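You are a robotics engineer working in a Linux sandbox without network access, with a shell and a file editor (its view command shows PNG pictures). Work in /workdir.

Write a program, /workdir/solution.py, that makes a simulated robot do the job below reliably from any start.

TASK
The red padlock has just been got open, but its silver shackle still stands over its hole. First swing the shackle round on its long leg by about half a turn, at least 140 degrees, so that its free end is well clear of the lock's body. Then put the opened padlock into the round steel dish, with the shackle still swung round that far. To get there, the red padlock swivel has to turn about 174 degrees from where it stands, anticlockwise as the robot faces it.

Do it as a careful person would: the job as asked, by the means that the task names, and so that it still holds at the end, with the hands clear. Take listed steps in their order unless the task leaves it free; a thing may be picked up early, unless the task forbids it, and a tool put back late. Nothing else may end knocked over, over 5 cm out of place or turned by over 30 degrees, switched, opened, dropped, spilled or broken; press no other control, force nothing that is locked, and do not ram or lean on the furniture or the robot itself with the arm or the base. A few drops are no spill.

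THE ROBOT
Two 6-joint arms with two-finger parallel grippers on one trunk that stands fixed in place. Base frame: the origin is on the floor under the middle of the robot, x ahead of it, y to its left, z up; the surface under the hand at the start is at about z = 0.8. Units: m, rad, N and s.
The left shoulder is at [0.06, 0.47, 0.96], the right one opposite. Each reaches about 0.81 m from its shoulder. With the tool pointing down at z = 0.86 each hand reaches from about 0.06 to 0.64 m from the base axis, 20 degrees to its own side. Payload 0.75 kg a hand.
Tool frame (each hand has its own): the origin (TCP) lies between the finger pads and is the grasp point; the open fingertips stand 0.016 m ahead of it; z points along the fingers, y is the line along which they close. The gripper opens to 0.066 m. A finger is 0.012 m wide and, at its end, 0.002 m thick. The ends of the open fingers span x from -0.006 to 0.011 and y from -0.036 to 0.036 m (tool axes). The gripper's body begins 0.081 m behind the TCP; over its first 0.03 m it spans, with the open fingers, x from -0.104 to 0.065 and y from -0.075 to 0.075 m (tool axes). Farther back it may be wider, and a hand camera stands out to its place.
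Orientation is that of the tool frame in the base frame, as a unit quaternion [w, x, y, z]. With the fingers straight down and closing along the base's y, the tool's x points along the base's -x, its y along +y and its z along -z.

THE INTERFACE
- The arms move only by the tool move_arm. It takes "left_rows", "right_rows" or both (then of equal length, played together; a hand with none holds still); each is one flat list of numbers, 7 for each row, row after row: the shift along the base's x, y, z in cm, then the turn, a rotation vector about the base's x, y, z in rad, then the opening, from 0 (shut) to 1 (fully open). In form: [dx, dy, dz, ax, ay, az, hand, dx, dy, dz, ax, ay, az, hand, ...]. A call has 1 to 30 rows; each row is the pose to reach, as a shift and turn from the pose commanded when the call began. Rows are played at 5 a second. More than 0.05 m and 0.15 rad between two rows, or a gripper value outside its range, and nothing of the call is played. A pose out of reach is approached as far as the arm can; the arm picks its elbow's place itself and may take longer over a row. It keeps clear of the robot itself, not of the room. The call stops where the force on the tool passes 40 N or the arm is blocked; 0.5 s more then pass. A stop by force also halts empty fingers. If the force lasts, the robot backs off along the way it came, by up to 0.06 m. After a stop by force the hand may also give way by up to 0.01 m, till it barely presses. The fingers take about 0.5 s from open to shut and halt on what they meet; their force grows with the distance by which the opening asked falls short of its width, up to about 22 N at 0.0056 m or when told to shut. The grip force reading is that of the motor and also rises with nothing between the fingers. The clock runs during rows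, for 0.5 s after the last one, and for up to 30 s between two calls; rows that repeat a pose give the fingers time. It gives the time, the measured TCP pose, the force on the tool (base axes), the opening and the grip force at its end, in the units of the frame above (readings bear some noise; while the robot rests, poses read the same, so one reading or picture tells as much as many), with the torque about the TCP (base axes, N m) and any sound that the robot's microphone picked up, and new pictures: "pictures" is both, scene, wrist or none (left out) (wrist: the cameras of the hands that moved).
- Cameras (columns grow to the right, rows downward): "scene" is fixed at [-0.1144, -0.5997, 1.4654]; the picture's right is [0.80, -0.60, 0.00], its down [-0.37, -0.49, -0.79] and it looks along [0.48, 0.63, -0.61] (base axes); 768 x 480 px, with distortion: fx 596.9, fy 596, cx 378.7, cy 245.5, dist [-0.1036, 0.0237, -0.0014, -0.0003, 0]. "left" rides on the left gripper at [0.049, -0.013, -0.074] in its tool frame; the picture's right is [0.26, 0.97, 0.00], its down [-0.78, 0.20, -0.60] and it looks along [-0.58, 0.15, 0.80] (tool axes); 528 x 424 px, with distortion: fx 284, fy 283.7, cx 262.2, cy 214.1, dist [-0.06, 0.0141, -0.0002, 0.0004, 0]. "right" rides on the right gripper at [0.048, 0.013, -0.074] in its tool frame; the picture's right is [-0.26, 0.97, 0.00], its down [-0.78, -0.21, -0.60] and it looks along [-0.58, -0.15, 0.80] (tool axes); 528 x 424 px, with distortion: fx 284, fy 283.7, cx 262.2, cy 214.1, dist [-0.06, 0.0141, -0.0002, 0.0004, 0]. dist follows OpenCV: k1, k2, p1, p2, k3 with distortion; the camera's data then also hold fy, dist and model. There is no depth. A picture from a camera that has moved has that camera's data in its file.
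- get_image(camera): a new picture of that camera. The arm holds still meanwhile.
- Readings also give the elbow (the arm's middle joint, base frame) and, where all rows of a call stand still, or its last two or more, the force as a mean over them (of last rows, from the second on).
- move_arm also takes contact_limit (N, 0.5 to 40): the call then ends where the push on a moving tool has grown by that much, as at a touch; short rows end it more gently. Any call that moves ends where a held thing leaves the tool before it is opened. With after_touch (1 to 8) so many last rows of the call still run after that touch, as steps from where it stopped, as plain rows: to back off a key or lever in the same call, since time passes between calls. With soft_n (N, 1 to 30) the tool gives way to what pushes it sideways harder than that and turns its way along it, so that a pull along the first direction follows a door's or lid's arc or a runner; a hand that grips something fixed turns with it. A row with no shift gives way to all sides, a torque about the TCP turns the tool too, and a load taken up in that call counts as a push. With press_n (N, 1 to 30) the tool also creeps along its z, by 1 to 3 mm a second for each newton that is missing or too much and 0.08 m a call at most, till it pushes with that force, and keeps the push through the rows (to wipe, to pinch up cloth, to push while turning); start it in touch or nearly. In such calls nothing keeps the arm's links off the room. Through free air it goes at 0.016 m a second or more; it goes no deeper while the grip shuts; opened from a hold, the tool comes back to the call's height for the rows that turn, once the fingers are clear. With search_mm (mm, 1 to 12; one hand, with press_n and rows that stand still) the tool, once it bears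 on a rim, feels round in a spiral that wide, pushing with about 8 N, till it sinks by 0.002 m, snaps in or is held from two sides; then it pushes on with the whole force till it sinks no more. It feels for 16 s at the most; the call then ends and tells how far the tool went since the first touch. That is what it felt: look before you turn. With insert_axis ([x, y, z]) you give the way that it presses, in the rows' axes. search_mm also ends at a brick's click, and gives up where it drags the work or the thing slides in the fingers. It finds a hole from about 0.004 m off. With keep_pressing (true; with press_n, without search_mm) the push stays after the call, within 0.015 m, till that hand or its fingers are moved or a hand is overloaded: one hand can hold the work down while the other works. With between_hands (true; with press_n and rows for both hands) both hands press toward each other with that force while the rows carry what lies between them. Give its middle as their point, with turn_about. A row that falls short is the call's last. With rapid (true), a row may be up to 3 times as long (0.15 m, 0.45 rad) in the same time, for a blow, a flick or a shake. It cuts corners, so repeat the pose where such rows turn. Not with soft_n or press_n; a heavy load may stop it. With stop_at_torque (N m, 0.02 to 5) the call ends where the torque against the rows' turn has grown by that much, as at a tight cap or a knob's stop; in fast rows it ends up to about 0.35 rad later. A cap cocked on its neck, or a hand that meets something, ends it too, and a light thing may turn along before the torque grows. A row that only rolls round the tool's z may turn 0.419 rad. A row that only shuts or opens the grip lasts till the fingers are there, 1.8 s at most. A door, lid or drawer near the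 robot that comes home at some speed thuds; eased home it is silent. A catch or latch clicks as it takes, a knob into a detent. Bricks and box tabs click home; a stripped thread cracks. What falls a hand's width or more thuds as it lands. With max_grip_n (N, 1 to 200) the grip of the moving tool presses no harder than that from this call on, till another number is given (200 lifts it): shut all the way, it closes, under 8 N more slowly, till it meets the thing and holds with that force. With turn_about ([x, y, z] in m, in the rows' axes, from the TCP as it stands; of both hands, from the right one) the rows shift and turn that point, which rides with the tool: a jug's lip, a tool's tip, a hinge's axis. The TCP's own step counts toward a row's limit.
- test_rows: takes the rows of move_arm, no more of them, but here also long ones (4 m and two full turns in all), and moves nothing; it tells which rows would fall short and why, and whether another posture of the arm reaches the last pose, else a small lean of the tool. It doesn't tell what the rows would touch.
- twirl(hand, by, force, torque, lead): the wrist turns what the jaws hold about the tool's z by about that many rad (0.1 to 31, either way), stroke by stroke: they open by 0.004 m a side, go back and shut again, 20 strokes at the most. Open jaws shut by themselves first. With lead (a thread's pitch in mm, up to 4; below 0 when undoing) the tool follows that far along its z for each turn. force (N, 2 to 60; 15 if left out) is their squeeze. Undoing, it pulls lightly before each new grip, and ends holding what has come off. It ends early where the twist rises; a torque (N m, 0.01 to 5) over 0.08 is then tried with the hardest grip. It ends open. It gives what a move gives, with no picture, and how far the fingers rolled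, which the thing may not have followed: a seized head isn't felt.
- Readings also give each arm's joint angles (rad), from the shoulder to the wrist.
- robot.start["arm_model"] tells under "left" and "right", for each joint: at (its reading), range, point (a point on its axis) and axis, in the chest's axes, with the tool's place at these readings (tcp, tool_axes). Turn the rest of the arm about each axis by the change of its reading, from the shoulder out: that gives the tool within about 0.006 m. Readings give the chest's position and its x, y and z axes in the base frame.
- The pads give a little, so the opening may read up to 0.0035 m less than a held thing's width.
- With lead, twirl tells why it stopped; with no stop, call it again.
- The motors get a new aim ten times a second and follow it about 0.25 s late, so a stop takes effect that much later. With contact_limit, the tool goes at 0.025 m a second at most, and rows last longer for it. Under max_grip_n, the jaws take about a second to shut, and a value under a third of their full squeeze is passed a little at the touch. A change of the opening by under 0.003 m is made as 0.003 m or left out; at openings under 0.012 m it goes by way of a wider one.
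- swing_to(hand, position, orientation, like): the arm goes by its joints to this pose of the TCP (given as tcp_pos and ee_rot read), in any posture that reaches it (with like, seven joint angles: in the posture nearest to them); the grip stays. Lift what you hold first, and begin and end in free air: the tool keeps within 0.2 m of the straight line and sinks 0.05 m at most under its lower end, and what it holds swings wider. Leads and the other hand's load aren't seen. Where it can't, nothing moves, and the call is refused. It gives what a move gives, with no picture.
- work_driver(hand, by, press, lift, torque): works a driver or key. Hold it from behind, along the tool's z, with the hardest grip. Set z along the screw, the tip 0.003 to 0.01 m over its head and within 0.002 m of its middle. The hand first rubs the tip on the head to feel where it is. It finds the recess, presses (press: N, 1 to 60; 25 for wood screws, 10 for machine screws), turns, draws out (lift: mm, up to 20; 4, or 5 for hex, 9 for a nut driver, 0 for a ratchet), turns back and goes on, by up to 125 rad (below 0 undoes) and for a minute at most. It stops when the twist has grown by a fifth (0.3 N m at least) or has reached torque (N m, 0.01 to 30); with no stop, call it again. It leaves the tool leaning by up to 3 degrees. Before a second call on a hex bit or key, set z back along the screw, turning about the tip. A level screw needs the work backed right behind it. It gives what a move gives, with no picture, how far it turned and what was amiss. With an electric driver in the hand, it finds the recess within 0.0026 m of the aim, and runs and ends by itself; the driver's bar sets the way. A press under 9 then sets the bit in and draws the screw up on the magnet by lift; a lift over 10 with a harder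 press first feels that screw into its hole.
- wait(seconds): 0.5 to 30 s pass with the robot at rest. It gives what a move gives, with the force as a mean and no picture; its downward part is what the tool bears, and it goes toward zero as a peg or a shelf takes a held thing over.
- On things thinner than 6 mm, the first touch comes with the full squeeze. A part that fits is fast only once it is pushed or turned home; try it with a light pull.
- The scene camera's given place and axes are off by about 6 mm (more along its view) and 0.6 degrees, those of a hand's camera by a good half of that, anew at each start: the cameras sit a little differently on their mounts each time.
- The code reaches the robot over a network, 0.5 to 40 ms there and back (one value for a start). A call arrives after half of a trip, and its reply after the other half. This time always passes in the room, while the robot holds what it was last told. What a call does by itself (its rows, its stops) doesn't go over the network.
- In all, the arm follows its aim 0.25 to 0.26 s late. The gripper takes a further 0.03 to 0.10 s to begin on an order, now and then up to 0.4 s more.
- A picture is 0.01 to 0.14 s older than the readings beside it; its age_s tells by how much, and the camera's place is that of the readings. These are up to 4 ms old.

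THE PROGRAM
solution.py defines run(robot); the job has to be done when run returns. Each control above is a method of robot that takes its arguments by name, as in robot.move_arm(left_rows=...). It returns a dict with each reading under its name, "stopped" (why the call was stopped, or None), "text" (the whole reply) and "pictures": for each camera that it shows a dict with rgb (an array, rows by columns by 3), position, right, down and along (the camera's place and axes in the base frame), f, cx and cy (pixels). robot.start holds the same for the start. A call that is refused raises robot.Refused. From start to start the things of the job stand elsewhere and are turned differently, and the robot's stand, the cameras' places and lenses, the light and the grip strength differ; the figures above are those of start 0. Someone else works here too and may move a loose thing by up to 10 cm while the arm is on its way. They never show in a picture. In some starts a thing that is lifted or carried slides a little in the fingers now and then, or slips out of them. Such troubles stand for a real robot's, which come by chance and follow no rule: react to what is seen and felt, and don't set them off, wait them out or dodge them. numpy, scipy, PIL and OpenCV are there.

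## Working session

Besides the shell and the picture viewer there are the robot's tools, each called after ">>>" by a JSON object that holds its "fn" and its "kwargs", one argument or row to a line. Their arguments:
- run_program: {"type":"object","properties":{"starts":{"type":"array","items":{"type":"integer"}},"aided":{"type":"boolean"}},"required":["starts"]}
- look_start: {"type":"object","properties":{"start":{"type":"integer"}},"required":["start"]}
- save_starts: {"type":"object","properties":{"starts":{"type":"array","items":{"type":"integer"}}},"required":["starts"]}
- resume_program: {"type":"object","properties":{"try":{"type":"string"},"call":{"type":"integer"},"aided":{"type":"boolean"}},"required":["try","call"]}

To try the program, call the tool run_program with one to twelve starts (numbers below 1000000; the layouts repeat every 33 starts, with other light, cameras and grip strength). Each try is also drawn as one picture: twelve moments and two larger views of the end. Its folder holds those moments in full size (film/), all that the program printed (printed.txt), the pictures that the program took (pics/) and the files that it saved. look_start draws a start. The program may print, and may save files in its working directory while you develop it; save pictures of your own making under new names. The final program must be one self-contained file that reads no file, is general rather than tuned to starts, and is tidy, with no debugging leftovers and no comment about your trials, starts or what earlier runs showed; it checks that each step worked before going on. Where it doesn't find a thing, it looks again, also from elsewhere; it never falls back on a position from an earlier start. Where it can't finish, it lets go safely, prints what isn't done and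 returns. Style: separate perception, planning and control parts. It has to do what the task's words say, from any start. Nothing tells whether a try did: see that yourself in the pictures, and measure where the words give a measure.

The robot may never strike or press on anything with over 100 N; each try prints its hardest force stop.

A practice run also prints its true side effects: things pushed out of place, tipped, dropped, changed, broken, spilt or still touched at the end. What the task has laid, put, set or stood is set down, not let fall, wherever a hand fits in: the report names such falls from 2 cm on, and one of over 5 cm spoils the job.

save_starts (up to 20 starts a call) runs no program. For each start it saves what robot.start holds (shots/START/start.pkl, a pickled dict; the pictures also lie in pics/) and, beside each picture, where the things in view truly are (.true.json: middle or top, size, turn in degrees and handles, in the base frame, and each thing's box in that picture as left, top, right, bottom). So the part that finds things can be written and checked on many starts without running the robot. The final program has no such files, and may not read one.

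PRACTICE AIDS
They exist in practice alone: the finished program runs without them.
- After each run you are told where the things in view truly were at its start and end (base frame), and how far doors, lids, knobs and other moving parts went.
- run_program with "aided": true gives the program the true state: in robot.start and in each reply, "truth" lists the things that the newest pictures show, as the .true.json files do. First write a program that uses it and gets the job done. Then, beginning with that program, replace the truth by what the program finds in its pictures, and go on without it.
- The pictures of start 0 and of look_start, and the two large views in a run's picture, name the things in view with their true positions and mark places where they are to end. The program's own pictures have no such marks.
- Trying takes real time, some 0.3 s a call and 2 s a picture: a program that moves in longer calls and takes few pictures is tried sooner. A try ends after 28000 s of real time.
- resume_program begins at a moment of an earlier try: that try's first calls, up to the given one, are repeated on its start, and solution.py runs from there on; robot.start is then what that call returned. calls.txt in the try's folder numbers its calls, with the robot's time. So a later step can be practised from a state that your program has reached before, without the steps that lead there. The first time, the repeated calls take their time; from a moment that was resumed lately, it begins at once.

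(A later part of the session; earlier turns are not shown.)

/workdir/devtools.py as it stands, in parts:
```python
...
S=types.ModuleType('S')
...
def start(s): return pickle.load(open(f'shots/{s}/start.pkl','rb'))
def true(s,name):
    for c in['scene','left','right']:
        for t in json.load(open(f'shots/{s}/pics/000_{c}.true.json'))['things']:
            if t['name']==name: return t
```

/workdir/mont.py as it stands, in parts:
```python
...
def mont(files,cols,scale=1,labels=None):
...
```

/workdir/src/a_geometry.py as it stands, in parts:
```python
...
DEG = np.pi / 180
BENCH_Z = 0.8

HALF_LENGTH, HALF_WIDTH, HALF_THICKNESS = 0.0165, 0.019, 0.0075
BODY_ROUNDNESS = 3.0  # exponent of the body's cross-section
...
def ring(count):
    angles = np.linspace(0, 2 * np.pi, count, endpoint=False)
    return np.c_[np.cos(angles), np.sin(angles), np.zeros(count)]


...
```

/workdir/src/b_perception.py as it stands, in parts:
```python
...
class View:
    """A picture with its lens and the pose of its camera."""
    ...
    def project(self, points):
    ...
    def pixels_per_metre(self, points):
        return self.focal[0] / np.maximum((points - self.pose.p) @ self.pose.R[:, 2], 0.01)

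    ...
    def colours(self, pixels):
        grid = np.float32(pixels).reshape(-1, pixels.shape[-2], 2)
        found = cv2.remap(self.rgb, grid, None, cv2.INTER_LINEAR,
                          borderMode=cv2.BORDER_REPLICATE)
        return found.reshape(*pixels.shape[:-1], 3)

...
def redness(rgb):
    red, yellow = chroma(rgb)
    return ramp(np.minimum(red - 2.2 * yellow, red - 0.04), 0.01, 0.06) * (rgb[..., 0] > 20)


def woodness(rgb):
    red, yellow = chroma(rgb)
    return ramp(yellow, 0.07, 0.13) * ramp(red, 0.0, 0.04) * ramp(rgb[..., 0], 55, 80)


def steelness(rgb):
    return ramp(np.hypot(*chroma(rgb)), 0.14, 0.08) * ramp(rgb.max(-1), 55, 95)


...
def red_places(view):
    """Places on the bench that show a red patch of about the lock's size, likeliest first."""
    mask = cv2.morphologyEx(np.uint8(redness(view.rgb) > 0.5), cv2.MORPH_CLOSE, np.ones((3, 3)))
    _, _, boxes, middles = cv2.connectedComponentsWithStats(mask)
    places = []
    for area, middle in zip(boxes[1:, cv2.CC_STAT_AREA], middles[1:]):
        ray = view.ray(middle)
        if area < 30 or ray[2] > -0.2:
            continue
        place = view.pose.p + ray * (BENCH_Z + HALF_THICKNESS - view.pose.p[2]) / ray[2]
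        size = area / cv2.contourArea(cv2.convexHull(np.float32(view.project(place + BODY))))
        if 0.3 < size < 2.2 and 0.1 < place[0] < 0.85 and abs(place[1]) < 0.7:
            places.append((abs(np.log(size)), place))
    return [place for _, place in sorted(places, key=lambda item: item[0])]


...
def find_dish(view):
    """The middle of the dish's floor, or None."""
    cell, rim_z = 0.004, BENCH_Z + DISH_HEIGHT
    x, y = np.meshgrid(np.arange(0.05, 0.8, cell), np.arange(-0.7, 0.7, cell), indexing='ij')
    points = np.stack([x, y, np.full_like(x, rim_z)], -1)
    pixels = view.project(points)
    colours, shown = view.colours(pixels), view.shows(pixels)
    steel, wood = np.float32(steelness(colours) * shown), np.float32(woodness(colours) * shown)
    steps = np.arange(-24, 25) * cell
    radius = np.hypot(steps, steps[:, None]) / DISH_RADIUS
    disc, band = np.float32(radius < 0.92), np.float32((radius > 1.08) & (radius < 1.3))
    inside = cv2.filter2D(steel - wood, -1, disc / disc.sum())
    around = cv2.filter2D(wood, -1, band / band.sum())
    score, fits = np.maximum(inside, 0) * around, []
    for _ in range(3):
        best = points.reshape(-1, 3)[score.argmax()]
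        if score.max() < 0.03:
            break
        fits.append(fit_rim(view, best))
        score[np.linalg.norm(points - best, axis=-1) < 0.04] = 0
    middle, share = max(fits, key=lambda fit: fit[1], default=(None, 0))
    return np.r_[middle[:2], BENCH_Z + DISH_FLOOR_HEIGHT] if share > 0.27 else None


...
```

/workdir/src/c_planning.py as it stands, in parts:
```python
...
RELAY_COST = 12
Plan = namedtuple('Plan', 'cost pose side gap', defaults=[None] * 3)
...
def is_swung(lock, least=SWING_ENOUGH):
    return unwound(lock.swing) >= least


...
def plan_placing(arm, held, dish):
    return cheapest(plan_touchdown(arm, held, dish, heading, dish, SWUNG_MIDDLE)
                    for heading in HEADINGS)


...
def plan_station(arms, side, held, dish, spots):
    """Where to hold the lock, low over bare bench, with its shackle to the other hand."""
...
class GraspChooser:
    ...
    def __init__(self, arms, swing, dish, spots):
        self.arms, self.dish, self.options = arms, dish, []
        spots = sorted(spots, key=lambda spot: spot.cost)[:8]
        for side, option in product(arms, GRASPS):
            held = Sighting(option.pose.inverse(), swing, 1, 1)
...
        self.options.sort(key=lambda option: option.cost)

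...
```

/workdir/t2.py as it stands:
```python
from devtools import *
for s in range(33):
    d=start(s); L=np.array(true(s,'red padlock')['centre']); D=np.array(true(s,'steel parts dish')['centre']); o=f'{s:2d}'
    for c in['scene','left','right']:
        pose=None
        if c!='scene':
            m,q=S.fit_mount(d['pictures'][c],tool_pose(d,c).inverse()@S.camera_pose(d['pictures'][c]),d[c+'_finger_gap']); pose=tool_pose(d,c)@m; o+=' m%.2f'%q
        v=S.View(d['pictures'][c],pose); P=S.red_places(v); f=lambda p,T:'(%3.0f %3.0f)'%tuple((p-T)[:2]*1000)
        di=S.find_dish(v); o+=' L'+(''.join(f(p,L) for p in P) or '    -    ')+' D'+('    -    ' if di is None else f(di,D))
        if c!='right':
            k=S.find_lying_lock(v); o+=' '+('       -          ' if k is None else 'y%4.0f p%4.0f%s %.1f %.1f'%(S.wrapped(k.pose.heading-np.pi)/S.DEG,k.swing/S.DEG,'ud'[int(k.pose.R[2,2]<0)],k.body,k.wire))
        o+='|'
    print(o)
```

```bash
        for option, (gap, cost) in product(self.options, ((WIDE_GAP, 0), (NARROW_GAP, 1))):
            cost += option.cost
            if cost < best.cost:
                cost += bench_cost(self.arms[option.side], lock @ option.pose, self.dish, gap)
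                best = min(best, option._replace(cost=cost, gap=gap), key=lambda plan: plan.cost)
        return best if best.pose else NO_PLAN


def plan_relay(arms, side, held, dish, spots):
    """Where to lay the lock down so that a hand can take it well for the next step."""
    chooser, best = GraspChooser(arms, held.swing, dish, spots), NO_PLAN
    for spot, heading in product(sorted(spots, key=lambda spot: spot.cost), HEADINGS):
        if spot.cost + chooser.options[0].cost >= best.cost:
            break
        down = plan_touchdown(arms[side], held, spot.pose, heading, dish)
        cost = spot.cost + down.cost
        if cost < best.cost:
            cost += chooser.grasp_for(level(spot.pose, heading), best.cost - cost).cost
            best = cheapest([best, down._replace(cost=cost)])
    return best


def parked(side):
    return Pose([0.3, SIDES[side] * 0.36, 1.07], np.diag([-1, 1, -1]))


def lookouts():
    """Poses from which the hands' cameras cover the bench between them."""
    for x, y, side in product((0.36, 0.26, 0.44), (0.08, 0.24), SIDES):
        yield side, Pose([x, SIDES[side] * y, 1.03], np.diag([-1, 1, -1]))


E
cat > src/d_control.py <<'E'
# ----------------------------------------------------------------------------------------
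# Control
# ----------------------------------------------------------------------------------------

FAST, STEADY, SLOW = 0.035, 0.02, 0.008  # metres a row
ROW_SHIFT, ROW_TURN, CALL_ROWS = 0.045, 0.14, 29
HELD_GAPS = (0.03, 0.043)


class Setback(Exception):
    """A step did not work out; the job goes on from a fresh look."""


class Friction:
    """How far each joint rests from its aim: by a sag, and by a lag behind its last move."""

    def __init__(self):
        lags = [0.003, 0.02, 0.011, 0.004, 0.004, 0.004]
        self.state = np.c_[np.zeros(6), lags]
        self.doubt = np.array([np.diag([0.006, lag / 2]) ** 2 for lag in lags])

    def aims(self, joints, aim, course):
        """Aims that take the joints along a course, and how far each last runs one way."""
        aims, run = [], np.zeros(6)
        for goal in course:
            change = goal - joints
            moves, way = np.abs(change) > 0.0015, np.sign(change)
            run = np.where(moves, np.where(way == np.sign(run), run, 0) + change, run)
            aim = np.where(moves, goal - self.state[:, 0] + way * self.state[:, 1], aim)
            joints = np.where(moves, goal, joints)
            aims.append(aim)
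        return aims, run

    def learn(self, misses, runs, travel):
        """A Kalman step for each joint that came to rest at one end of its slack."""
        size = np.linalg.norm(travel)
        self.doubt += np.diag([0.0005 ** 2 + (0.012 * size) ** 2, 0.0003 ** 2 + (0.006 * size) ** 2])
        for state, doubt, miss, run, moved in zip(self.state, self.doubt, misses, runs, travel):
            if abs(run) > 0.02 or moved * np.sign(run) > 0.0015:
                weights = np.array([1, -np.sign(run)])
            elif abs(miss - state[0]) > state[1]:
                weights = np.array([1, np.sign(miss - state[0])])
            else:
                continue
            gain = doubt @ weights / (weights @ doubt @ weights + 0.0012 ** 2)
            state += gain * (miss - weights @ state)
            state[1] = np.clip(state[1], 0.001, 0.04)
            doubt -= np.outer(gain, weights @ doubt)


class Hand:
    """One arm with its gripper and camera. `readings` is shared between the hands."""

    def __init__(self, robot, side, readings):
        self.robot, self.side, self.readings = robot, side, readings
        self.arm, self.friction = Arm(robot.start, side), Friction()
        self.aim, self.opening, self.held = self.joints, self.gap / FULL_GAP, None
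        picture = robot.start['pictures'][side]
        self.given_mount = self.pose.inverse() @ camera_pose(picture)
        self.mount, self.mount_share = fit_mount(picture, self.given_mount, self.gap)

    @property
    def pose(self):
        w, x, y, z = self.readings[self.side + '_ee_rot']
        return Pose(self.readings[self.side + '_tcp_pos'], Rotation.from_quat([x, y, z, w]).as_matrix())

    @property
    def joints(self):
        return np.array(self.readings[self.side + '_joint angles'])[self.arm.used]

    @property
    def gap(self):
        return self.readings[self.side + '_finger_gap']

    def grips_lock(self):
        return self.opening == 0 and HELD_GAPS[0] < self.gap < HELD_GAPS[1]

    def play(self, poses):
        """Send commanded poses as rows; gives why the arm stopped, if it did."""
        base = self.arm.pose(self.aim)
        rows = [float(value) for pose in poses
                for value in (*100 * (pose.p - base.p), *turn_between(base.R, pose.R), self.opening)]
        try:
            reply = self.robot.move_arm(**{self.side + '_rows': rows})
        except self.robot.Refused as refusal:
            raise Setback(f'the {self.side} arm refused a move: {refusal}') from None
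        self.readings.update(reply)
        self.aim = self.joints if reply['stopped'] else self.arm.joints(poses[-1])
        if self.held and not self.grips_lock():
            self.held = None
            raise Setback('the lock slipped out of the fingers')
        return reply['stopped']

    def follow(self, path, touching=False):
        """Go through some poses; when touching, the arm may end short of the last one."""
        before = self.joints
        offset = self.arm.pose(before).p - self.pose.p
        course = [self.arm.joints(pose.shifted(offset)) for pose in path]
        aims, runs = self.friction.aims(before, self.aim, course)
        poses = [self.arm.pose(self.aim)]
        for start, end in zip([poses[0], *map(self.arm.pose, aims)], map(self.arm.pose, aims)):
            count = int(np.ceil(max(np.linalg.norm(end.p - start.p) / ROW_SHIFT,
                                    np.linalg.norm(turn_between(start.R, end.R)) / ROW_TURN)))
            poses += [start.towards(end, (index + 1) / count) for index in range(count)]
        for first in range(1, len(poses), CALL_ROWS):
            part = poses[first:first + CALL_ROWS]
            stopped = self.play(part + part[-1:])
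            if stopped and touching:
                return
            if stopped:
                raise Setback(f'the {self.side} arm was stopped: {stopped}')
        if not touching:
            self.friction.learn(self.joints - self.aim, runs, self.joints - before)

    def go(self, target, step=STEADY, touching=False):
        self.follow(self.arm.line(self.pose, target, step), touching)

    def settle(self, target, step=STEADY, tolerance=0.002):
        """Go to a pose, and mend what the arm falls short by."""
        for _ in range(3):
            self.go(target, step)
            if np.linalg.norm(self.pose.p - target.p) < tolerance:
                return

    def travel(self, goal, dish):
        """Go over the things on the bench; with the lock as low as that allows."""
        shape, height, step = hand_shape(FULL_GAP), 0.04, FAST
        if self.held:
            shape = np.vstack([hand_shape(2 * HALF_WIDTH), lock_shape(self.held)])
            height, step = 0.018, STEADY
        self.follow(transfer(self.arm, self.pose, goal, shape, dish, height, step))

    def set_gap(self, gap):
        if abs(self.opening - gap / FULL_GAP) > 0.01:
            self.opening, self.held = gap / FULL_GAP, None
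            self.play([self.arm.pose(self.aim)] * 4)

    def look(self):
        """A view from the hand's camera, in the base frame as this arm reads it."""
        picture = self.robot.get_image(camera=self.side)['pictures'][self.side]
        if self.mount_share < 0.9 and self.gap > NARROW_GAP:
            fit = fit_mount(picture, self.given_mount, self.gap)
            if fit[1] > self.mount_share:
                self.mount, self.mount_share = fit
        return View(picture, camera_pose(picture) @ self.given_mount.inverse() @ self.mount)

    def look_at_held(self, expected=None):
        """See how the lock sits in the fingers by now; gives the view."""
        view = self.look()
        held = find_held_lock(view.carried_by(self.mount), expected or self.held)
        if not held:
            raise Setback("the lock doesn't show between the fingers")
        self.held = held
        return view


E
cat > src/e_job.py <<'E'
# ----------------------------------------------------------------------------------------
# The job
# ----------------------------------------------------------------------------------------

ROUNDS = 14
NO_DISH = np.array([9.0, 9.0, BENCH_Z])


class Job:
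    def __init__(self, robot):
        self.robot, readings = robot, dict(robot.start)
        self.hands = {side: Hand(robot, side, readings) for side in SIDES}
        self.arms = {side: hand.arm for side, hand in self.hands.items()}
        self.views = [View(picture) for picture in robot.start['pictures'].values()]
        self.dish = NO_DISH
        self.state = 'the shackle is not swung round and the lock is not in the dish'

    # Looking

    def scene(self):
        self.views.append(View(self.robot.get_image(camera='scene')['pictures']['scene']))
        return self.views[-1]

    def park(self, side):
        hand = self.hands[side]
        if np.linalg.norm(hand.pose.p - parked(side).p) > 0.03:
            hand.travel(parked(side), self.dish)

    def overviews(self):
        """Views of the bench, from more and more places."""
        yield self.scene()
        for side in SIDES:
            self.park(side)
        yield self.scene()
        for side, pose in lookouts():
            self.park(OTHER[side])
            self.hands[side].travel(pose, self.dish)
            self.views.append(self.hands[side].look())
            yield self.views[-1]

    def find_dish(self):
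        for view in self.overviews():
            dish = find_dish(view)
            if dish is not None:
                self.dish = dish
                return
        raise Setback('the dish is nowhere to be seen')

    def find_lock(self):
        for view in self.overviews():
            for place in red_places(view)[:2]:
                tools = {side: hand.pose for side, hand in self.hands.items()}
                plan = plan_look(self.arms, tools, place)
                if plan is not NO_PLAN:
                    hand = self.take_turn(plan.side, WIDE_GAP)
                    hand.travel(plan.pose, self.dish)
                    self.views.append(hand.look())
                    lock = find_lying_lock(self.views[-1])
                    if lock:
                        return lock
        raise Setback('the red padlock is nowhere to be seen')

    def take_turn(self, side, gap):
        self.park(OTHER[side])
        self.hands[side].set_gap(gap)
        return self.hands[side]

    def spots(self):
        return free_spots(self.views, self.dish)

    # Picking up

    def pick(self, lock):
        """Take the lock by its sides; gives the hand that has it."""
        plan = GraspChooser(self.arms, lock.swing, self.dish, self.spots()).grasp_for(lock.pose)
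        if plan is NO_PLAN:
            raise Setback('no hand can get at the lock')
        hand = self.take_turn(plan.side, plan.gap)
        hand.travel((upright(lock.pose) @ plan.pose).backed(LOOK_DISTANCE), self.dish)
        lock = self.follow_lock(hand, lock, 0.025)
        for _ in range(3):
            for distance in (0.045, 0.022):
                hand.go((upright(lock.pose) @ plan.pose).backed(distance))
                lock = self.follow_lock(hand, lock)
            hand.settle((upright(lock.pose) @ plan.pose).backed(0.02), SLOW)
            for press in (0.002, 0.004):
                hand.go((upright(lock.pose) @ plan.pose).raised(-press), SLOW, touching=True)
                lock = self.follow_lock(hand, lock)
                between = lock._replace(pose=hand.pose.inverse() @ lock.pose)
                off = between.pose.p - GRIP_POINT
                if np.abs(off[:2]).max() < 0.0045 and off[2] < 0.002:
                    return self.lift(hand, between)
        raise Setback("the fingers don't get round the lock")

    def follow_lock(self, hand, last, allowed=0.012):
        lock = follow_lying_lock(hand.look(), last)
        if (not lock or np.linalg.norm(lock.pose.p - last.pose.p) > allowed
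                or abs(wrapped(lock.pose.heading - last.pose.heading)) > 20 * DEG):
            raise Setback('the lock is not where it was')
        return lock

    def lift(self, hand, between):
        hand.set_gap(0)
        if not hand.grips_lock():
            hand.set_gap(NARROW_GAP)
            raise Setback('the fingers missed the lock')
        hand.held = between
        hand.go(hand.pose.raised(0.02), SLOW)
        hand.look_at_held()
        return hand

    # Swinging

    def swing(self, holder):
        """Push the held lock's shackle round, if the way it is held allows that."""
        plan = plan_station(self.arms, holder.side, holder.held, self.dish, self.spots())
        if plan is NO_PLAN:
            return
        pusher = self.hands[OTHER[holder.side]]
        pusher.set_gap(0)
        holder.travel(plan.pose, self.dish)
        holder.look_at_held()
        depth, end = PUSH_X, SWING_AIM - PUSH_LEAD
        for _ in range(4):
            if is_swung(holder.held) or not (is_firm(holder.held) and frees_shackle(holder.held)):
                break
            before = unwound(holder.held.swing)
            self.push(holder, pusher, depth, end)
            holder.look_at_held()
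            short = SWING_AIM - unwound(holder.held.swing)
            if short > 45 * DEG or unwound(holder.held.swing) < before + 3 * DEG:
                depth = max(depth - 0.004, HALF_LENGTH + 0.006)
            if short <= 45 * DEG:
                end = min(end + 0.8 * short, SWING_AIM)
        self.park(pusher.side)

    def push(self, holder, pusher, depth, end):
        """One stroke of the shut fingers round the long leg, from behind the short one."""
        lock = holder.held._replace(pose=holder.pose @ holder.held.pose)
        tip = np.array([PUSH_STANDOFF + 0.005, -pusher.mount.p[1], -0.005])
        view_pose = pusher_at(upright(lock.pose), tip)
        if np.linalg.norm(pusher.pose.p - view_pose.p) > 0.06:
            pusher.travel(view_pose.backed(0.04), self.dish)
        pusher.go(view_pose)
        pose = find_end_face(pusher.look(), lock)
        if not pose:
            raise Setback("the pushing hand doesn't see the lock's end")
        start = min(unwound(lock.swing) - 60 * DEG, end - 45 * DEG)
        pusher.settle(pusher_on_arc(pose, PUSH_STANDOFF - 0.01, start))
        pusher.settle(pusher_on_arc(pose, depth, start), SLOW, 0.003)
        angles = np.linspace(start, end, int((end - start) / (5 * DEG)) + 1)[1:]
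        for part in np.array_split(angles, int(np.ceil(len(angles) / 12))):
            pusher.follow([pusher_on_arc(pose, depth, angle) for angle in part])
        pusher.go(pusher_on_arc(pose, PUSH_STANDOFF + 0.01, end - 15 * DEG), SLOW)

    # Laying down

    def lay_in_dish(self, hand):
        """Gives the lock as it lies there, or None if this hand doesn't reach the dish."""
        dish = find_dish(self.scene())
        self.dish = self.dish if dish is None else dish
        for _ in range(4):
            plan = plan_placing(hand.arm, hand.held, self.dish)
            if plan is NO_PLAN or not is_swung(hand.held, SWING_LEAST):
                return None
            hand.travel(plan.pose.raised(DISH_HEIGHT + 0.016), self.dish)
            dish = find_dish(hand.look_at_held())
            if dish is None:
                raise Setback('the dish is not where it was')
            moved, self.dish = np.linalg.norm(dish - self.dish), dish
            if moved < 0.03:
                lock = hand.pose @ hand.held.pose
                plan = plan_touchdown(hand.arm, hand.held, dish, lock.heading, dish, SWUNG_MIDDLE)
                if plan.cost < np.inf:
                    return self.lay_down(hand, plan.pose)
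        return None

    def lay_aside(self, hand):
        """Lay the lock on the bench, ready for a better grasp."""
        plan = plan_relay(self.arms, hand.side, hand.held, self.dish, self.spots())
        if plan is NO_PLAN:
            raise Setback('there is no room to lay the lock down')
        hand.travel(plan.pose.raised(0.025), self.dish)
        return self.lay_down(hand, plan.pose)

    def lay_down(self, hand, tool):
        hand.settle(tool.raised(hand.pose.p[2] - tool.p[2]), SLOW, 0.003)
        hand.go(tool.raised(0.012), SLOW)
        hand.go(tool.raised(-0.005), SLOW, touching=True)
        lock = hand.held._replace(pose=hand.pose @ hand.held.pose)
        hand.set_gap(NARROW_GAP)
        hand.go(tool.backed(0.06), SLOW)
        return follow_lying_lock(hand.look(), lock)

    # The whole

    def advance(self, lock):
        """Take the lock once and get as far as that grasp allows; gives how it lies then."""
        hand = self.pick(lock)
        if is_firm(hand.held) and not is_swung(hand.held):
            self.swing(hand)
        if is_firm(hand.held) and is_swung(hand.held):
            lock = self.lay_in_dish(hand)
        return self.lay_aside(hand) if hand.held else lock

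    def let_go(self):
        """Lay down what is held and take the hands off the bench."""
        for hand in sorted(self.hands.values(), key=lambda hand: bool(hand.held)):
            if hand.held:
                self.park(OTHER[hand.side])
                self.lay_aside(hand)
            elif hand.pose.p[2] < BENCH_Z + 0.12:
                hand.go(hand.pose.backed(0.06).raised(0.02), SLOW)

    def finish(self):
        lock = None
        for _ in range(ROUNDS):
            try:
                if not lock:
                    self.let_go()
                    self.find_dish()
                    lock = self.find_lock()
                swung, placed = is_swung(lock, SWING_LEAST), is_in_dish(lock, self.dish)
                self.state = ' and '.join(['the shackle is not swung round'] * (not swung)
                                          + ['the lock is not in the dish'] * (not placed))
                if not self.state:
                    break
                lock = self.advance(lock)
            except Setback as setback:
                print(f'Looking again, as {setback}.')
                lock = None
        self.let_go()
        for side in SIDES:
            self.park(side)


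def run(robot):
    job = Job(robot)
    try:
        job.finish()
    except Setback as setback:
        print(f'Stopping, as {setback}.')
    print(f'Not done: {job.state}.' if job.state else 'Done: the opened padlock lies in the dish.')
E
cat > src/z_dev.py <<'E'


# ---- dev tail ----
import pickle as _pickle, time as _time, traceback as _tb
np.set_printoptions(precision=4, suppress=True, linewidth=200)
_log = []
def _f(s):
    if s is None: return 'None'
    if isinstance(s, Sighting):
        return f'p{(s.pose.p*1000).round(1)} x{s.pose.R[:,0].round(2)} z{s.pose.R[:,2].round(2)} phi {s.swing/DEG:.0f} b {s.body:.2f} w {s.wire:.2f}'
    if isinstance(s, Plan): return f'cost {s.cost:.1f} {s.side} {s.gap} ' + _f(s.pose)
    if isinstance(s, Pose): return f'p{(s.p*1000).round(1)} x{s.R[:,0].round(2)} z{s.R[:,2].round(2)}'
    return str(s)
_depth = [0]
def _wrap(name, keep=True):
    fn = globals()[name]
    def w(*a, **k):
        _depth[0] += 1; t0 = _time.process_time()
        try: r = fn(*a, **k)
        finally: _depth[0] -= 1
        if not _depth[0]:
            print(f'   [{len(_log)}] {name}: {_f(r)} ({_time.process_time()-t0:.1f}s)')
            if keep:
                v = a[0]; flat = lambda s: (s.pose.p, s.pose.R, s.swing, s.body, s.wire) if isinstance(s, Sighting) else (s.p, s.R) if isinstance(s, Pose) else s
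                _log.append((name, v.picture, (v.pose.p, v.pose.R), [flat(x) for x in a[1:]], flat(r)))
        return r
    globals()[name] = w
_vi = View.__init__
def _vinit(s, picture, pose=None): _vi(s, picture, pose); s.picture = picture
View.__init__ = _vinit
for _n in ['find_lying_lock', 'follow_lying_lock', 'find_held_lock', 'find_end_face', 'find_dish', 'red_places']: _wrap(_n)
for _n in ['plan_look', 'plan_station', 'plan_placing', 'plan_relay']: _wrap(_n, False)
_gi = GraspChooser.__init__
def _ginit(s, *a):
    _depth[0] += 1
    try: _gi(s, *a)
    finally: _depth[0] -= 1
GraspChooser.__init__ = _ginit
_gf = GraspChooser.grasp_for
def _gfor(s, *a):
    r = _gf(s, *a)
    if not _depth[0]: print('   grasp', _f(r))
    return r
GraspChooser.grasp_for = _gfor
_fo = Hand.follow
def _follow(s, path, touching=False):
    who = [f.name for f in _tb.extract_stack()[-5:-1] if f.name not in ('go', 'finish', 'run', '_run', 'w')]
    try: _fo(s, path, touching)
    finally:
        r = s.readings; T = path[-1]; N = s.pose; tr = r.get('truth') or []
        tr = tr['things'] if isinstance(tr, dict) else tr
        print(f"{r['t']:.0f} {'/'.join(who[-2:])} {s.side} n{len(path)} p{(N.p*1000).round()} err{((N.p-T.p)*1000).round(1)}{(turn_between(T.R,N.R)/DEG).round(1)} F{np.round(r[s.side+'_ft_force'])} gap {s.gap} {r['stopped'] or ''}")
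Hand.follow = _follow
_run = run
def run(robot):
    try: _run(robot)
    finally: _pickle.dump(_log, open('log.pkl', 'wb'))
E
cat > build.sh <<'E'
#!/bin/sh
cd /workdir; cat src/[a-e]_*.py > solution.py
[ "$1" = dev ] && cat src/z_dev.py >> solution.py
python -m py_compile solution.py
E
chmod +x build.sh
python - <<'E'
import re
p='/workdir/src/a_geometry.py'; s=open(p).read()
s=s.replace("from collections import namedtuple\nfrom itertools","from collections import namedtuple\nfrom copy import copy\nfrom functools import lru_cache\nfrom itertools"); open(p,'w').write(s)
p='/workdir/src/b_perception.py'; s=open(p).read()
s=s.replace('''    def project(self, points):''','''    def carried_by(self, pose):
        """The same picture, with the camera's pose given in another frame."""
        view = copy(self)
        view.pose = pose
        return view

    def project(self, points):''',1); open(p,'w').write(s)
E
cat > t5.py <<'E'
from devtools import *
for s in range(33):
    d=start(s); arms={h:S.Arm(d,h) for h in S.SIDES}
    if s<2:
        a=arms['left' if s else 'right']; rng=np.random.default_rng(0); err=[]
        for _ in range(200):
            q=np.array([rng.uniform(0,1.5),rng.uniform(0,1),rng.uniform(.6,2),rng.uniform(-2,2),rng.uniform(.3,2),rng.uniform(-3,3)]); T=a.pose(q); N=a.pose(a.joints(T)); err.append([np.abs(a.joints(T)-q).max(),np.linalg.norm(T.p-N.p),np.abs(T.R-N.R).max()])
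        print(np.max(err,0))
    L=np.array(true(s,'red padlock')['centre']); D=np.r_[true(s,'steel parts dish')['centre'][:2],.802]
    views=[S.View(p) for p in d['pictures'].values()]; spots=S.free_spots(views,D); lock=S.level(L,np.pi); swing=-.1; o=f'{s:2d} L{L[:2]} D{D[:2]}'; t0=time.time()
    for rnd in range(4):
        g=S.GraspChooser(arms,swing,D,spots).grasp_for(lock); held=S.Sighting(g.pose.inverse(),swing,1,1)
        o+=' | %s %.0f%s c%.1f'%(g.side,np.degrees(np.arcsin(-g.pose.R[0,2])),'+-'[int(g.pose.R[0,0]<0)],g.cost)
        if not S.is_swung(held):
            st=S.plan_station(arms,g.side,held,D,spots)
            if st is not S.NO_PLAN: swing=3; held=held._replace(swing=3); o+=' swing%s %.1f'%((st.pose@held.pose).p.round(2),st.cost)
        if S.is_swung(held):
            p=S.plan_placing(arms[g.side],held,D)
            if p is not S.NO_PLAN: o+=' dish h%.0f %.1f'%((p.pose@held.pose).heading/S.DEG,p.cost); break
        r=S.plan_relay(arms,g.side,held,D,spots); lock=r.pose@held.pose; o+=' relay%s h%.0f %.1f'%(lock.p[:2].round(2),lock.heading/S.DEG,r.cost)
    print(o,'%.1fs'%(time.time()-t0))
E
python t5.py
```

```text
[0.0024 0.0003 0.    ]
 0 L[0.389 0.1  ] D[ 0.284 -0.211] | left 15+ c1.0 swing[0.37 0.   0.85] 0.9 relay[0.32 0.  ] h180 0.4 | right 15+ c0.1 dish h0 0.0 0.6s
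[0.001  0.0001 0.0001]
 1 L[0.389 0.1  ] D[ 0.287 -0.091] | left 15+ c1.1 swing[0.42 0.   0.85] 1.0 dish h90 1.8 0.2s
 2 L[0.439 0.1  ] D[ 0.376 -0.071] | left 15+ c1.2 swing[0.42 0.1  0.85] 1.2 dish h112 6.3 0.1s
 3 L[0.489 0.   ] D[ 0.376 -0.193] | left 35+ c16.5 relay[0.37 0.  ] h158 1.3 | left 15+ c1.0 swing[0.37 0.   0.85] 0.9 relay[0.37 0.  ] h180 0.5 | right 15+ c0.3 dish h0 0.0 0.8s
 4 L[0.439 0.   ] D[ 0.319 -0.198] | right 15+ c5.6 swing[0.37 0.   0.85] 0.8 dish h0 0.0 0.2s
 5 L[0.389 0.1  ] D[ 0.366 -0.222] | left 15+ c1.0 swing[0.37 0.   0.85] 0.9 relay[0.32 0.  ] h180 0.4 | right 15+ c0.1 dish h90 0.0 0.5s
 6 L[0.389 0.1  ] D[ 0.345 -0.092] | left 15+ c1.2 swing[0.46 0.05 0.85] 1.1 dish h112 7.5 0.2s
 7 L[0.439 0.   ] D[ 0.363 -0.195] | right 15+ c5.6 swing[0.37 0.   0.85] 0.8 dish h0 0.0 0.2s
 8 L[0.489 0.05 ] D[ 0.359 -0.268] | left 15+ c3.9 swing[0.37 0.   0.85] 0.9 relay[0.37 0.  ] h180 0.5 | right 15+ c0.3 dish h90 0.0 0.6s
 9 L[0.389 0.05 ] D[ 0.27  -0.263] | left 15+ c1.3 swing[0.46 0.05 0.85] 1.1 relay[ 0.32 -0.05] h112 0.5 | right 8+ c0.1 dish h90 0.0 0.6s
10 L[0.439 0.   ] D[ 0.336 -0.357] | right 15+ c5.7 swing[ 0.42 -0.05  0.85] 1.0 dish h-22 0.0 0.2s
11 L[0.489 0.   ] D[ 0.352 -0.219] | left 35+ c16.4 relay[0.37 0.  ] h158 1.3 | left 15+ c1.0 swing[0.37 0.   0.85] 0.9 relay[0.37 0.  ] h180 0.5 | right 15+ c0.3 dish h90 0.0 0.9s
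12 L[0.489 0.1  ] D[ 0.364 -0.044] | left 15+ c1.6 swing[0.37 0.15 0.85] 1.5 dish h112 0.9 0.1s
13 L[0.439 0.05 ] D[ 0.338 -0.131] | left 15+ c1.5 swing[0.42 0.   0.85] 1.3 relay[0.32 0.05] h-135 0.6 | right 15+ c0.2 dish h-112 0.0 0.5s
14 L[0.439 0.05 ] D[ 0.38 -0.15] | left 15+ c1.1 swing[0.37 0.   0.85] 0.9 relay[0.32 0.  ] h180 0.3 | right 15+ c0.1 dish h-135 0.0 0.5s
15 L[0.489 0.05 ] D[ 0.396 -0.253] | left 15+ c3.9 swing[0.37 0.   0.85] 0.9 relay[0.37 0.  ] h180 0.5 | right 15+ c0.3 dish h-22 0.0 0.6s
16 L[0.439 0.   ] D[ 0.343 -0.228] | right 15+ c5.7 swing[ 0.42 -0.05  0.85] 1.0 dish h90 0.0 0.2s
17 L[0.439 0.   ] D[ 0.324 -0.285] | right 15+ c5.9 swing[0.37 0.   0.85] 1.2 dish h90 0.0 0.2s
18 L[0.439 0.05 ] D[ 0.32  -0.144] | left 15+ c1.1 swing[0.37 0.   0.85] 0.9 relay[0.37 0.  ] h180 0.5 | right 15+ c0.3 dish h0 0.0 0.5s
19 L[0.389 0.05 ] D[ 0.327 -0.241] | left 15+ c1.0 swing[0.37 0.   0.85] 0.9 relay[0.32 0.  ] h180 0.5 | right 15+ c0.1 dish h90 0.0 0.6s
20 L[0.439 0.   ] D[ 0.314 -0.211] | right 15+ c5.5 swing[0.37 0.   0.85] 0.8 dish h0 0.0 0.2s
21 L[0.489 0.05 ] D[ 0.398 -0.254] | left 15+ c3.9 swing[0.37 0.   0.85] 0.9 relay[0.37 0.  ] h180 0.5 | right 15+ c0.3 dish h-22 0.0 0.6s
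22 L[0.489 0.   ] D[ 0.372 -0.245] | left 35+ c16.5 relay[0.37 0.  ] h158 1.3 | left 15+ c1.0 swing[0.37 0.   0.85] 0.9 relay[0.37 0.  ] h180 0.5 | right 15+ c0.3 dish h90 0.0 0.8s
23 L[0.439 0.05 ] D[ 0.308 -0.185] | left 15+ c1.1 swing[0.37 0.   0.85] 0.9 relay[0.32 0.  ] h180 0.4 | right 15+ c0.1 dish h0 0.0 0.5s
24 L[0.439 0.   ] D[ 0.356 -0.354] | right 15+ c5.7 swing[ 0.37 -0.05  0.85] 1.0 dish h-22 0.0 0.2s
25 L[0.439 0.05 ] D[ 0.366 -0.22 ] | left 15+ c1.1 swing[0.37 0.   0.85] 0.9 relay[0.32 0.  ] h180 0.4 | right 15+ c0.1 dish h90 0.0 0.6s
26 L[0.439 0.05 ] D[ 0.318 -0.136] | left 15+ c1.3 swing[0.42 0.05 0.85] 1.1 relay[0.32 0.05] h-135 0.6 | right 15+ c0.2 dish h0 0.0 0.6s
27 L[0.389 0.   ] D[ 0.345 -0.317] | right 15+ c1.5 swing[0.37 0.   0.85] 0.8 dish h-22 0.0 0.2s
28 L[0.489 0.05 ] D[ 0.412 -0.206] | left 15+ c3.9 swing[0.37 0.   0.85] 0.9 relay[0.37 0.  ] h180 0.5 | right 15+ c0.3 dish h-135 0.0 0.6s
29 L[0.439 0.   ] D[ 0.31 -0.33] | right 15+ c5.6 swing[0.37 0.   0.85] 0.9 dish h-22 0.0 0.2s
30 L[0.439 0.05 ] D[ 0.361 -0.259] | left 15+ c1.1 swing[0.37 0.   0.85] 0.9 relay[0.32 0.  ] h180 0.4 | right 15+ c0.1 dish h90 0.0 0.6s
31 L[0.439 0.   ] D[ 0.382 -0.144] | right 15+ c5.8 swing[0.37 0.05 0.85] 1.1 dish h-135 0.0 0.2s
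32 L[0.439 0.05 ] D[ 0.386 -0.233] | left 15+ c1.1 swing[0.37 0.   0.85] 0.9 relay[0.32 0.  ] h180 0.4 | right 15+ c0.1 dish h90 0.0 0.6s
```

```bash
cd /workdir; ls src; python - <<'E'
p='/workdir/src/c_planning.py'; s=open(p).read()
old=s[s.index("            onward = (plan_placing"):s.index("        self.options.sort")]
new='''            onward = plan_placing(arms[side], held, dish).cost
            if not is_swung(held):
                onward = plan_station(arms, side, held, dish, spots).cost + min(onward, 3)
            self.options.append(Plan(option.cost + min(onward, RELAY_COST), option.pose, side))
'''
s=s.replace(old,new); open(p,'w').write(s)
E
cat > t6.py <<'E'
from devtools import *
ims=[];lab=[]
for s in range(33):
    d=start(s); L=np.array(true(s,'red padlock')['centre']); D=np.array(true(s,'steel parts dish')['centre'])
    for c in['scene','left','right']:
        v=S.View(d['pictures'][c]); 
        bad=[('L',p) for p in S.red_places(v) if np.linalg.norm(p-L)>.06]; di=S.find_dish(v)
        if di is not None and np.linalg.norm((di-D)[:2])>.05: bad.append(('D',di+[0,0,.04]))
        for k,p in bad:
            u=v.project(p); half=max(20,(.07 if k=='L' else .13)*v.pixels_per_metre(p)); sc=60/half
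            im=cv2.warpAffine(d['pictures'][c]['rgb'][...,::-1].copy(),np.array([[sc,0,60-sc*u[0]],[0,sc,60-sc*u[1]]]),(120,120)); cv2.circle(im,(60,60),2,(0,255,0),-1)
            cv2.putText(im,'%.2f %.2f'%tuple(p[:2]),(2,115),0,.4,(0,255,0),1)
            ims.append(im); lab.append(f'{s}{c[0]}{k}')
print(len(ims)); cv2.imwrite('v/a.png',mont(ims,11,1,lab))
E
python t6.py
```

```text
a_geometry.py
b_perception.py
c_planning.py
d_control.py
e_job.py
z_dev.py
39
```

View /workdir/v/a.png

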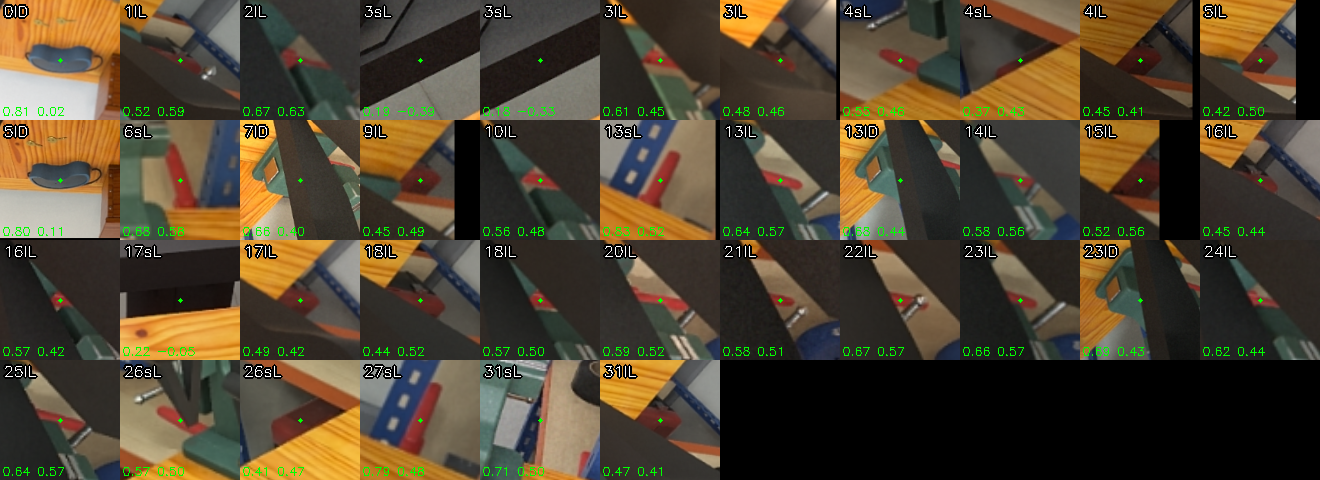

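```bash
cd /workdir; python - <<'E'
p='/workdir/src/b_perception.py'; s=open(p).read()
s=s.replace('''        if 0.3 < size < 2.2 and 0.1 < place[0] < 0.85 and abs(place[1]) < 0.7:
            places.append((abs(np.log(size)), place))
''','''        around = view.colours(view.project(place + 0.04 * ring(24)))
        ground = np.maximum(woodness(around), steelness(around)).mean()
        if 0.25 < size < 2.2 and ground > 0.3 and (np.clip(place[:2], *WORK_AREA) == place[:2]).all():
            places.append((abs(np.log(size)) - ground, place))
''')
s=s.replace('''(rgb[..., 0] > 20)''','''(rgb[..., 0] > 32)''')
s=s.replace('''    x, y = np.meshgrid(np.arange(0.05, 0.8, cell), np.arange(-0.7, 0.7, cell), indexing='ij')
''','''    x, y = np.meshgrid(*(np.arange(low, high, cell) for low, high in zip(*WORK_AREA)))
''')
open(p,'w').write(s)
p='/workdir/src/a_geometry.py'; s=open(p).read()
s=s.replace("BENCH_Z = 0.8\n","BENCH_Z = 0.8\nWORK_AREA = (0.12, -0.6), (0.7, 0.38)  # corners of the part of the bench that is searched\n"); open(p,'w').write(s)
E
python t6.py; python t2.py; ./build.sh dev
```

```text
3
 0 L( -4  11) D( -8  10) y   0 p   4u 1.0 0.8| m0.98 L(-12 -17) D    -     y  -6 p   0u 0.9 0.9| m0.97 L    -     D( -1   9)|
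 1 L( -4  -4) D(  6  -5) y-171 p  -8d 0.8 0.6| m0.90 L(  1  -8) D    -     y 178 p  20d 0.6 0.4| m0.97 L(  9  -5) D( -1   1)|
 2 L(-12  -8) D( -6 -10) y -10 p -43d 0.8 0.8| m0.92 L( 15  14) D    -     y  -1 p  -4u 0.9 0.9| m0.82 L(-10   4) D(-10   2)|
 3 L( -5  16) D(  3  11) y  -4 p   7u 0.7 0.9| m0.90 L(  4  13) D    -     y   7 p 157u 0.6 0.4| m0.82 L    -     D(-18   3)|
 4 L(  0   3) D( -3   4) y   0 p  -0u 0.9 0.8| m0.85 L(-22   2) D    -     y   1 p   7u 0.9 1.0| m0.67 L( 10  24) D( 19  12)|
 5 L( -2   0) D(  9  -1) y  -1 p  -8d 0.8 1.0| m0.93 L(-13  -8) D    -     y  -1 p -86u 0.9 0.8| m0.95 L(-10  18) D( -6  16)|
 6 L( -3   5) D( -4   4) y  -3 p   4u 0.9 0.7| m0.93 L( 33   9) D( 34  10) y  -1 p  35d 0.8 0.5| m0.98 L( -2   2) D( -6   2)|
 7 L( -7   8) D( -0   3) y  -2 p  -4d 0.8 0.9| m0.62 L(  7  11) D    -     y   2 p 138u 0.8 0.8| m0.82 L    -     D( 14 -11)|
 8 L( -3   1) D( -3  -5) y  -0 p -16d 0.9 0.6| m0.97 L(-19 -10) D    -     y  -4 p  14d 1.0 1.0| m0.97 L    -     D( -1  -7)|
 9 L( -1  -1) D(  6   1) y   0 p  -8d 0.9 0.9| m0.97 L( -2  -2) D    -     y  -4 p -93d 0.9 0.4| m0.98 L    -     D    -    |
10 L( -1  18) D( 10  17) y  -3 p  -4d 0.9 0.9| m0.93 L( -7  16) D    -     y   2 p  -8u 1.0 1.0| m0.97 L(-18  29) D( -7  21)|
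11 L(  3  15) D(  6  10) y  -5 p   3u 0.9 0.8| m0.97 L( -8 -20) D    -     y  -5 p -14u 0.8 0.7| m1.00 L(-10   3) D( -4   0)|
12 L(  8  -1) D( 13   1) y-173 p   7u 0.8 0.7| m0.97 L( -0  -6) D( -6   3) y  -2 p -11u 0.9 1.0| m1.00 L(-21  -1) D( -3  -9)|
13 L( -9  -0) D( -6  -1) y  -5 p   2u 0.9 0.6| m0.88 L(  1  17) D    -     y  -0 p -22u 0.8 0.7| m0.97 L    -     D(-23   4)|
14 L( -8 -18) D( -4 -14) y -13 p  48u 0.8 0.7| m0.82 L    -     D    -            -          | m0.73 L    -     D( -9   7)|
15 L( -4  -6) D( -3 -10) y  -4 p  -3d 0.9 0.8| m1.00 L( 11  24) D    -     y   4 p  -5u 1.0 1.0| m0.93 L    -     D(  3   8)|
16 L( -3  -1) D(  3  -5) y  -5 p   0u 0.9 0.8| m0.92 L( -1 -13) D(  7 -16) y   0 p  -5u 0.9 1.0| m0.98 L(  3   9) D( -4   7)|
17 L( -5   9) D(  8  11) y  -1 p  -5d 0.9 0.9| m1.00 L(-14  -2) D    -     y  -7 p -80u 0.8 0.7| m1.00 L    -     D    -    |
18 L( -9   7) D( -7  13) y  -0 p  96d 0.7 1.0| m0.93 L(  2   1) D( 12  -2) y  -2 p -79u 0.9 0.7| m0.92 L    -     D( 18 -20)|
19 L(-10   7) D( -4   6) y  -1 p  -4d 0.9 0.9| m0.95 L( 11   9) D    -     y  -6 p -78u 0.7 0.7| m0.97 L( 16  -1) D(  4   4)|
20 L( -6  -2) D( -1  -5) y  -3 p  -3d 0.9 0.8| m0.93 L( 16   0) D(299 573) y   2 p  -2u 0.9 1.0| m1.00 L(-10   0) D(  2  -5)|
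21 L(  5  -0) D(  8   1) y  -7 p   1u 0.9 0.7| m0.93 L( -7 -14) D    -     y   0 p  -2u 0.9 1.0| m0.87 L    -     D( -0   3)|
22 L(  7  -1) D(  9  -3) y   0 p -17d 0.8 1.0| m0.97 L( 17  13) D    -     y   1 p  -1u 1.0 1.0| m0.95 L( -5  35) D( -3  19)|
23 L( -4   8) D( -8   3) y   0 p  -0u 1.0 0.9| m0.97 L    -     D    -            -          | m0.95 L(  8   8) D(  5   7)|
24 L( -3   1) D(  7   2) y-172 p -31u 0.8 0.6| m0.97 L(  1  -9) D    -     y  -4 p  89d 0.9 0.6| m0.98 L    -     D( -6  -6)|
25 L( -7  -6) D( -5 -11) y  -3 p  -8u 1.0 0.8| m0.97 L(  3   4) D    -     y  -2 p  -2u 0.9 1.0| m1.00 L(-12  -4) D( -6   3)|
26 L( -7 -11) D( -4  -4) y   0 p   0u 0.9 1.0| m0.92 L(-11  16) D    -     y  -3 p -82u 0.6 0.8| m1.00 L(  2  19) D( -5  14)|
27 L(  0   0) D( -2  -1) y  -2 p   1d 0.9 0.5| m0.98 L(  8 -15) D    -     y  -2 p -90u 0.8 0.8| m0.92 L( 38 -12) D(  9   1)|
28 L(-18   8) D( -7  -5) y  -2 p   1u 0.9 0.9| m0.95 L( -5 -16) D    -     y  -6 p -83u 0.8 0.7| m1.00 L    -     D( -6  13)|
29 L(  2  -2) D(  4   3) y  -3 p  -9d 0.9 0.8| m0.95 L(  4  28) D    -     y   2 p -13u 0.8 1.0| m0.92 L(-31  19) D(-12  13)|
30 L( -9  -5) D( -4 -11) y  -4 p  -2d 0.9 0.7| m0.97 L( -1  18) D    -     y   4 p  -2u 1.0 0.8| m0.93 L(  8  42) D( -5  28)|
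31 L(  1 -13) D(  3 -12) y  -4 p  -2d 0.9 1.0| m0.95 L(-11 -22) D(190 454) y -25 p  80d 0.7 0.6| m0.78 L(-11  16) D(-12  11)|
32 L( -6  -6) D( -1  -5) y   3 p -13d 0.9 0.8| m0.95 L( 11  -7) D    -     y  -7 p-107d 0.9 0.6| m0.98 L( -5  -4) D( -4  -1)|
```

>>> {"fn": "run_program", "kwargs": {
  "starts": [5]
}}

```text
start 5: the program ran to its end; ended at 115 s after 76 calls; force stops 1, the hardest at 48 N; side effects: none; picture: runs/010_start5/film.png
truly, at the start (base frame, m): red padlock middle [0.389, 0.1, 0.808], turned -90.0 degrees; steel parts dish middle [0.366, -0.222, 0.821], turned -95.0 degrees; red padlock shackle middle [0.354, 0.101, 0.807], slid to 0.008 (shut 0.0, open 0.008); red padlock key middle [0.407, 0.1, 0.808], turned -90.0 degrees; blue padlock shackle middle [0.582, 0.129, 0.809], slid to 0.0001 (shut 0.0, open 0.009); twenty-two millimetre spanner middle [0.488, -0.139, 0.804], turned -88.0 degrees; blue padlock middle [0.612, 0.142, 0.809], turned -65.0 degrees; blue padlock key middle [0.631, 0.15, 0.809], turned -65.0 degrees
truly, at the end (base frame, m): red padlock middle [0.376, -0.224, 0.822], turned -45.0 degrees; steel parts dish middle [0.366, -0.222, 0.821], turned -95.0 degrees; red padlock shackle middle [0.334, -0.232, 0.824], slid to 0.008 (shut 0.0, open 0.008); red padlock key middle [0.389, -0.211, 0.822], turned -45.0 degrees; twenty-four millimetre spanner middle [0.496, -0.415, 0.805], turned 91.0 degrees; vice jaw middle [0.57, 0.52, 0.87], slid to -0.0 (shut 0.0, open 0.08); twenty-two millimetre spanner middle [0.488, -0.139, 0.804], turned -88.0 degrees; big padlock shackle middle [0.663, -0.484, 0.852], slid to 0.0001 (shut 0.0, open 0.011)
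truly, parts that move: red padlock shackle slides from 0 (shut) to 8 (open) mm: 8 at the start, 8 to 8 on the way, 8 at the end; blue padlock shackle slides from 0 (shut) to 9 (open) mm: 0.1 at the start, 0.1 to 0.1 on the way, 0.1 at the end; small padlock shackle slides from 0 (shut) to 8 (open) mm: 0.1 at the start, 0.1 to 0.1 on the way, 0.1 at the end; vice jaw slides from 0 (shut) to 80 (open) mm: -0 at the start, -0 to -0 on the way, -0 at the end; big padlock shackle slides from 0 (shut) to 11 (open) mm: 0.1 at the start, 0.1 to 0.1 on the way, 0.1 at the end
6.  -4. 835.] err[ 1.1 -0.5 -0.5][-0.2 -0.  -0.6] F[12. 24. -3.] gap 0.0637 
82 advance/pick right n3 p[326.  -4. 820.] err[-0.5 -0.2  6.5][-0.  -0.5  0.7] F[ 2.  7. 20.] gap 0.0621 
   [16] follow_lying_lock: p[324.1  -4.  808.6] x[-0.97  0.13  0.18] z[ 0.18 -0.    0.98] phi -88 b 0.57 w 0.69 (0.0s)
85 pick/lift right n3 p[329.  -0. 842.] err[2.3 0.3 2.5][ 0.  0. -0.] F[ -1.  -2. -10.] gap 0.0371 
   [17] find_held_lock: p[ 3.4 -0.5 11.4] x[ 0.98 -0.01 -0.22] z[-0.22 -0.05 -0.97] phi 95 b 0.50 w 0.85 (0.1s)
   [18] plan_station: cost 0.9 None None p[371.1  -8.3 858.5] x[-0.    0.89  0.46] z[-0.05  0.46 -0.89] (0.1s)
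90 swing/travel right n14 p[371.  -8. 857.] err[ 0.   0.5 -1.7][-1.6 -0.4  0.3] F[14. 18. -6.] gap 0.0371 
   [18] find_held_lock: p[ 4.1 -0.3 10.7] x[ 0.98 -0.02 -0.2 ] z[-0.2  -0.03 -0.98] phi 165 b 0.66 w 0.85 (0.1s)
   [19] find_dish: [ 0.3707 -0.2254  0.802 ] (0.0s)
   [20] plan_placing: cost 0.0 None None p[ 382.9 -227.9  820.8] x[-0.7  -0.68 -0.2 ] z[ 0.16  0.12 -0.98] (0.0s)
98 lay_in_dish/travel right n33 p[ 382. -230.  876.] err[-1.4 -1.9 -2.7][1.1 1.7 0.4] F[2. 1. 4.] gap 0.0371 
   [20] find_held_lock: p[ 4.1 -0.3 11.1] x[ 0.98 -0.02 -0.18] z[-0.18 -0.04 -0.98] phi 170 b 0.67 w 0.33 (0.1s)
   [21] find_dish: [ 0.3649 -0.2198  0.802 ] (0.0s)
100 lay_down/settle right n4 p[ 380. -221.  878.] err[3.  0.8 2.3][-0.3  0.4  0.6] F[-10. -10.  -0.] gap 0.0371 
101 lay_down/settle right n1 p[ 379. -220.  884.] err[1.6 1.6 8.1][ 0.8 -1.   0.1] F[13. 10. -4.] gap 0.0371 
102 lay_down/settle right n2 p[ 377. -221.  876.] err[-0.1  1.3  0.4][ 0.1 -0.3 -0. ] F[2. 1. 5.] gap 0.0371 
104 lay_in_dish/lay_down right n6 p[ 375. -221.  834.] err[-1.8  0.7  0.5][ 0.1 -0.   0.3] F[2. 2. 5.] gap 0.0371 
106 lay_in_dish/lay_down right n3 p[ 378. -220.  834.] err[ 0.7  2.2 17.8][ 0.7 -1.   0.7] F[2. 2. 2.] gap 0.0371 stopped in row 4 (right hand): the force on the tool passed its limit at 48 N (the readings are from after the stop); the commanded pose is now the measured one
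110 lay_in_dish/lay_down right n6 p[ 368. -220.  878.] err[ 0.3  7.6 -2.2][ 1.3  0.2 -2. ] F[ -1.  -1. -10.] gap 0.0501 
   [22] follow_lying_lock: p[ 376.9 -220.3  821.6] x[-0.7  -0.71  0.05] z[0.03 0.04 1.  ] phi 173 b 0.69 w 0.48 (0.0s)
113 let_go right n10 p[ 360. -226.  958.] err[1.2 0.7 0.9][-0.  -0.3  0.1] F[ 0. -1. -9.] gap 0.0501 
115 park/travel right n8 p[ 300. -358. 1072.] err[0.2 1.9 2.1][-0.2 -0.6  0.2] F[-0.  1. -9.] gap 0.0501 
Done: the opened padlock lies in the dish.
```

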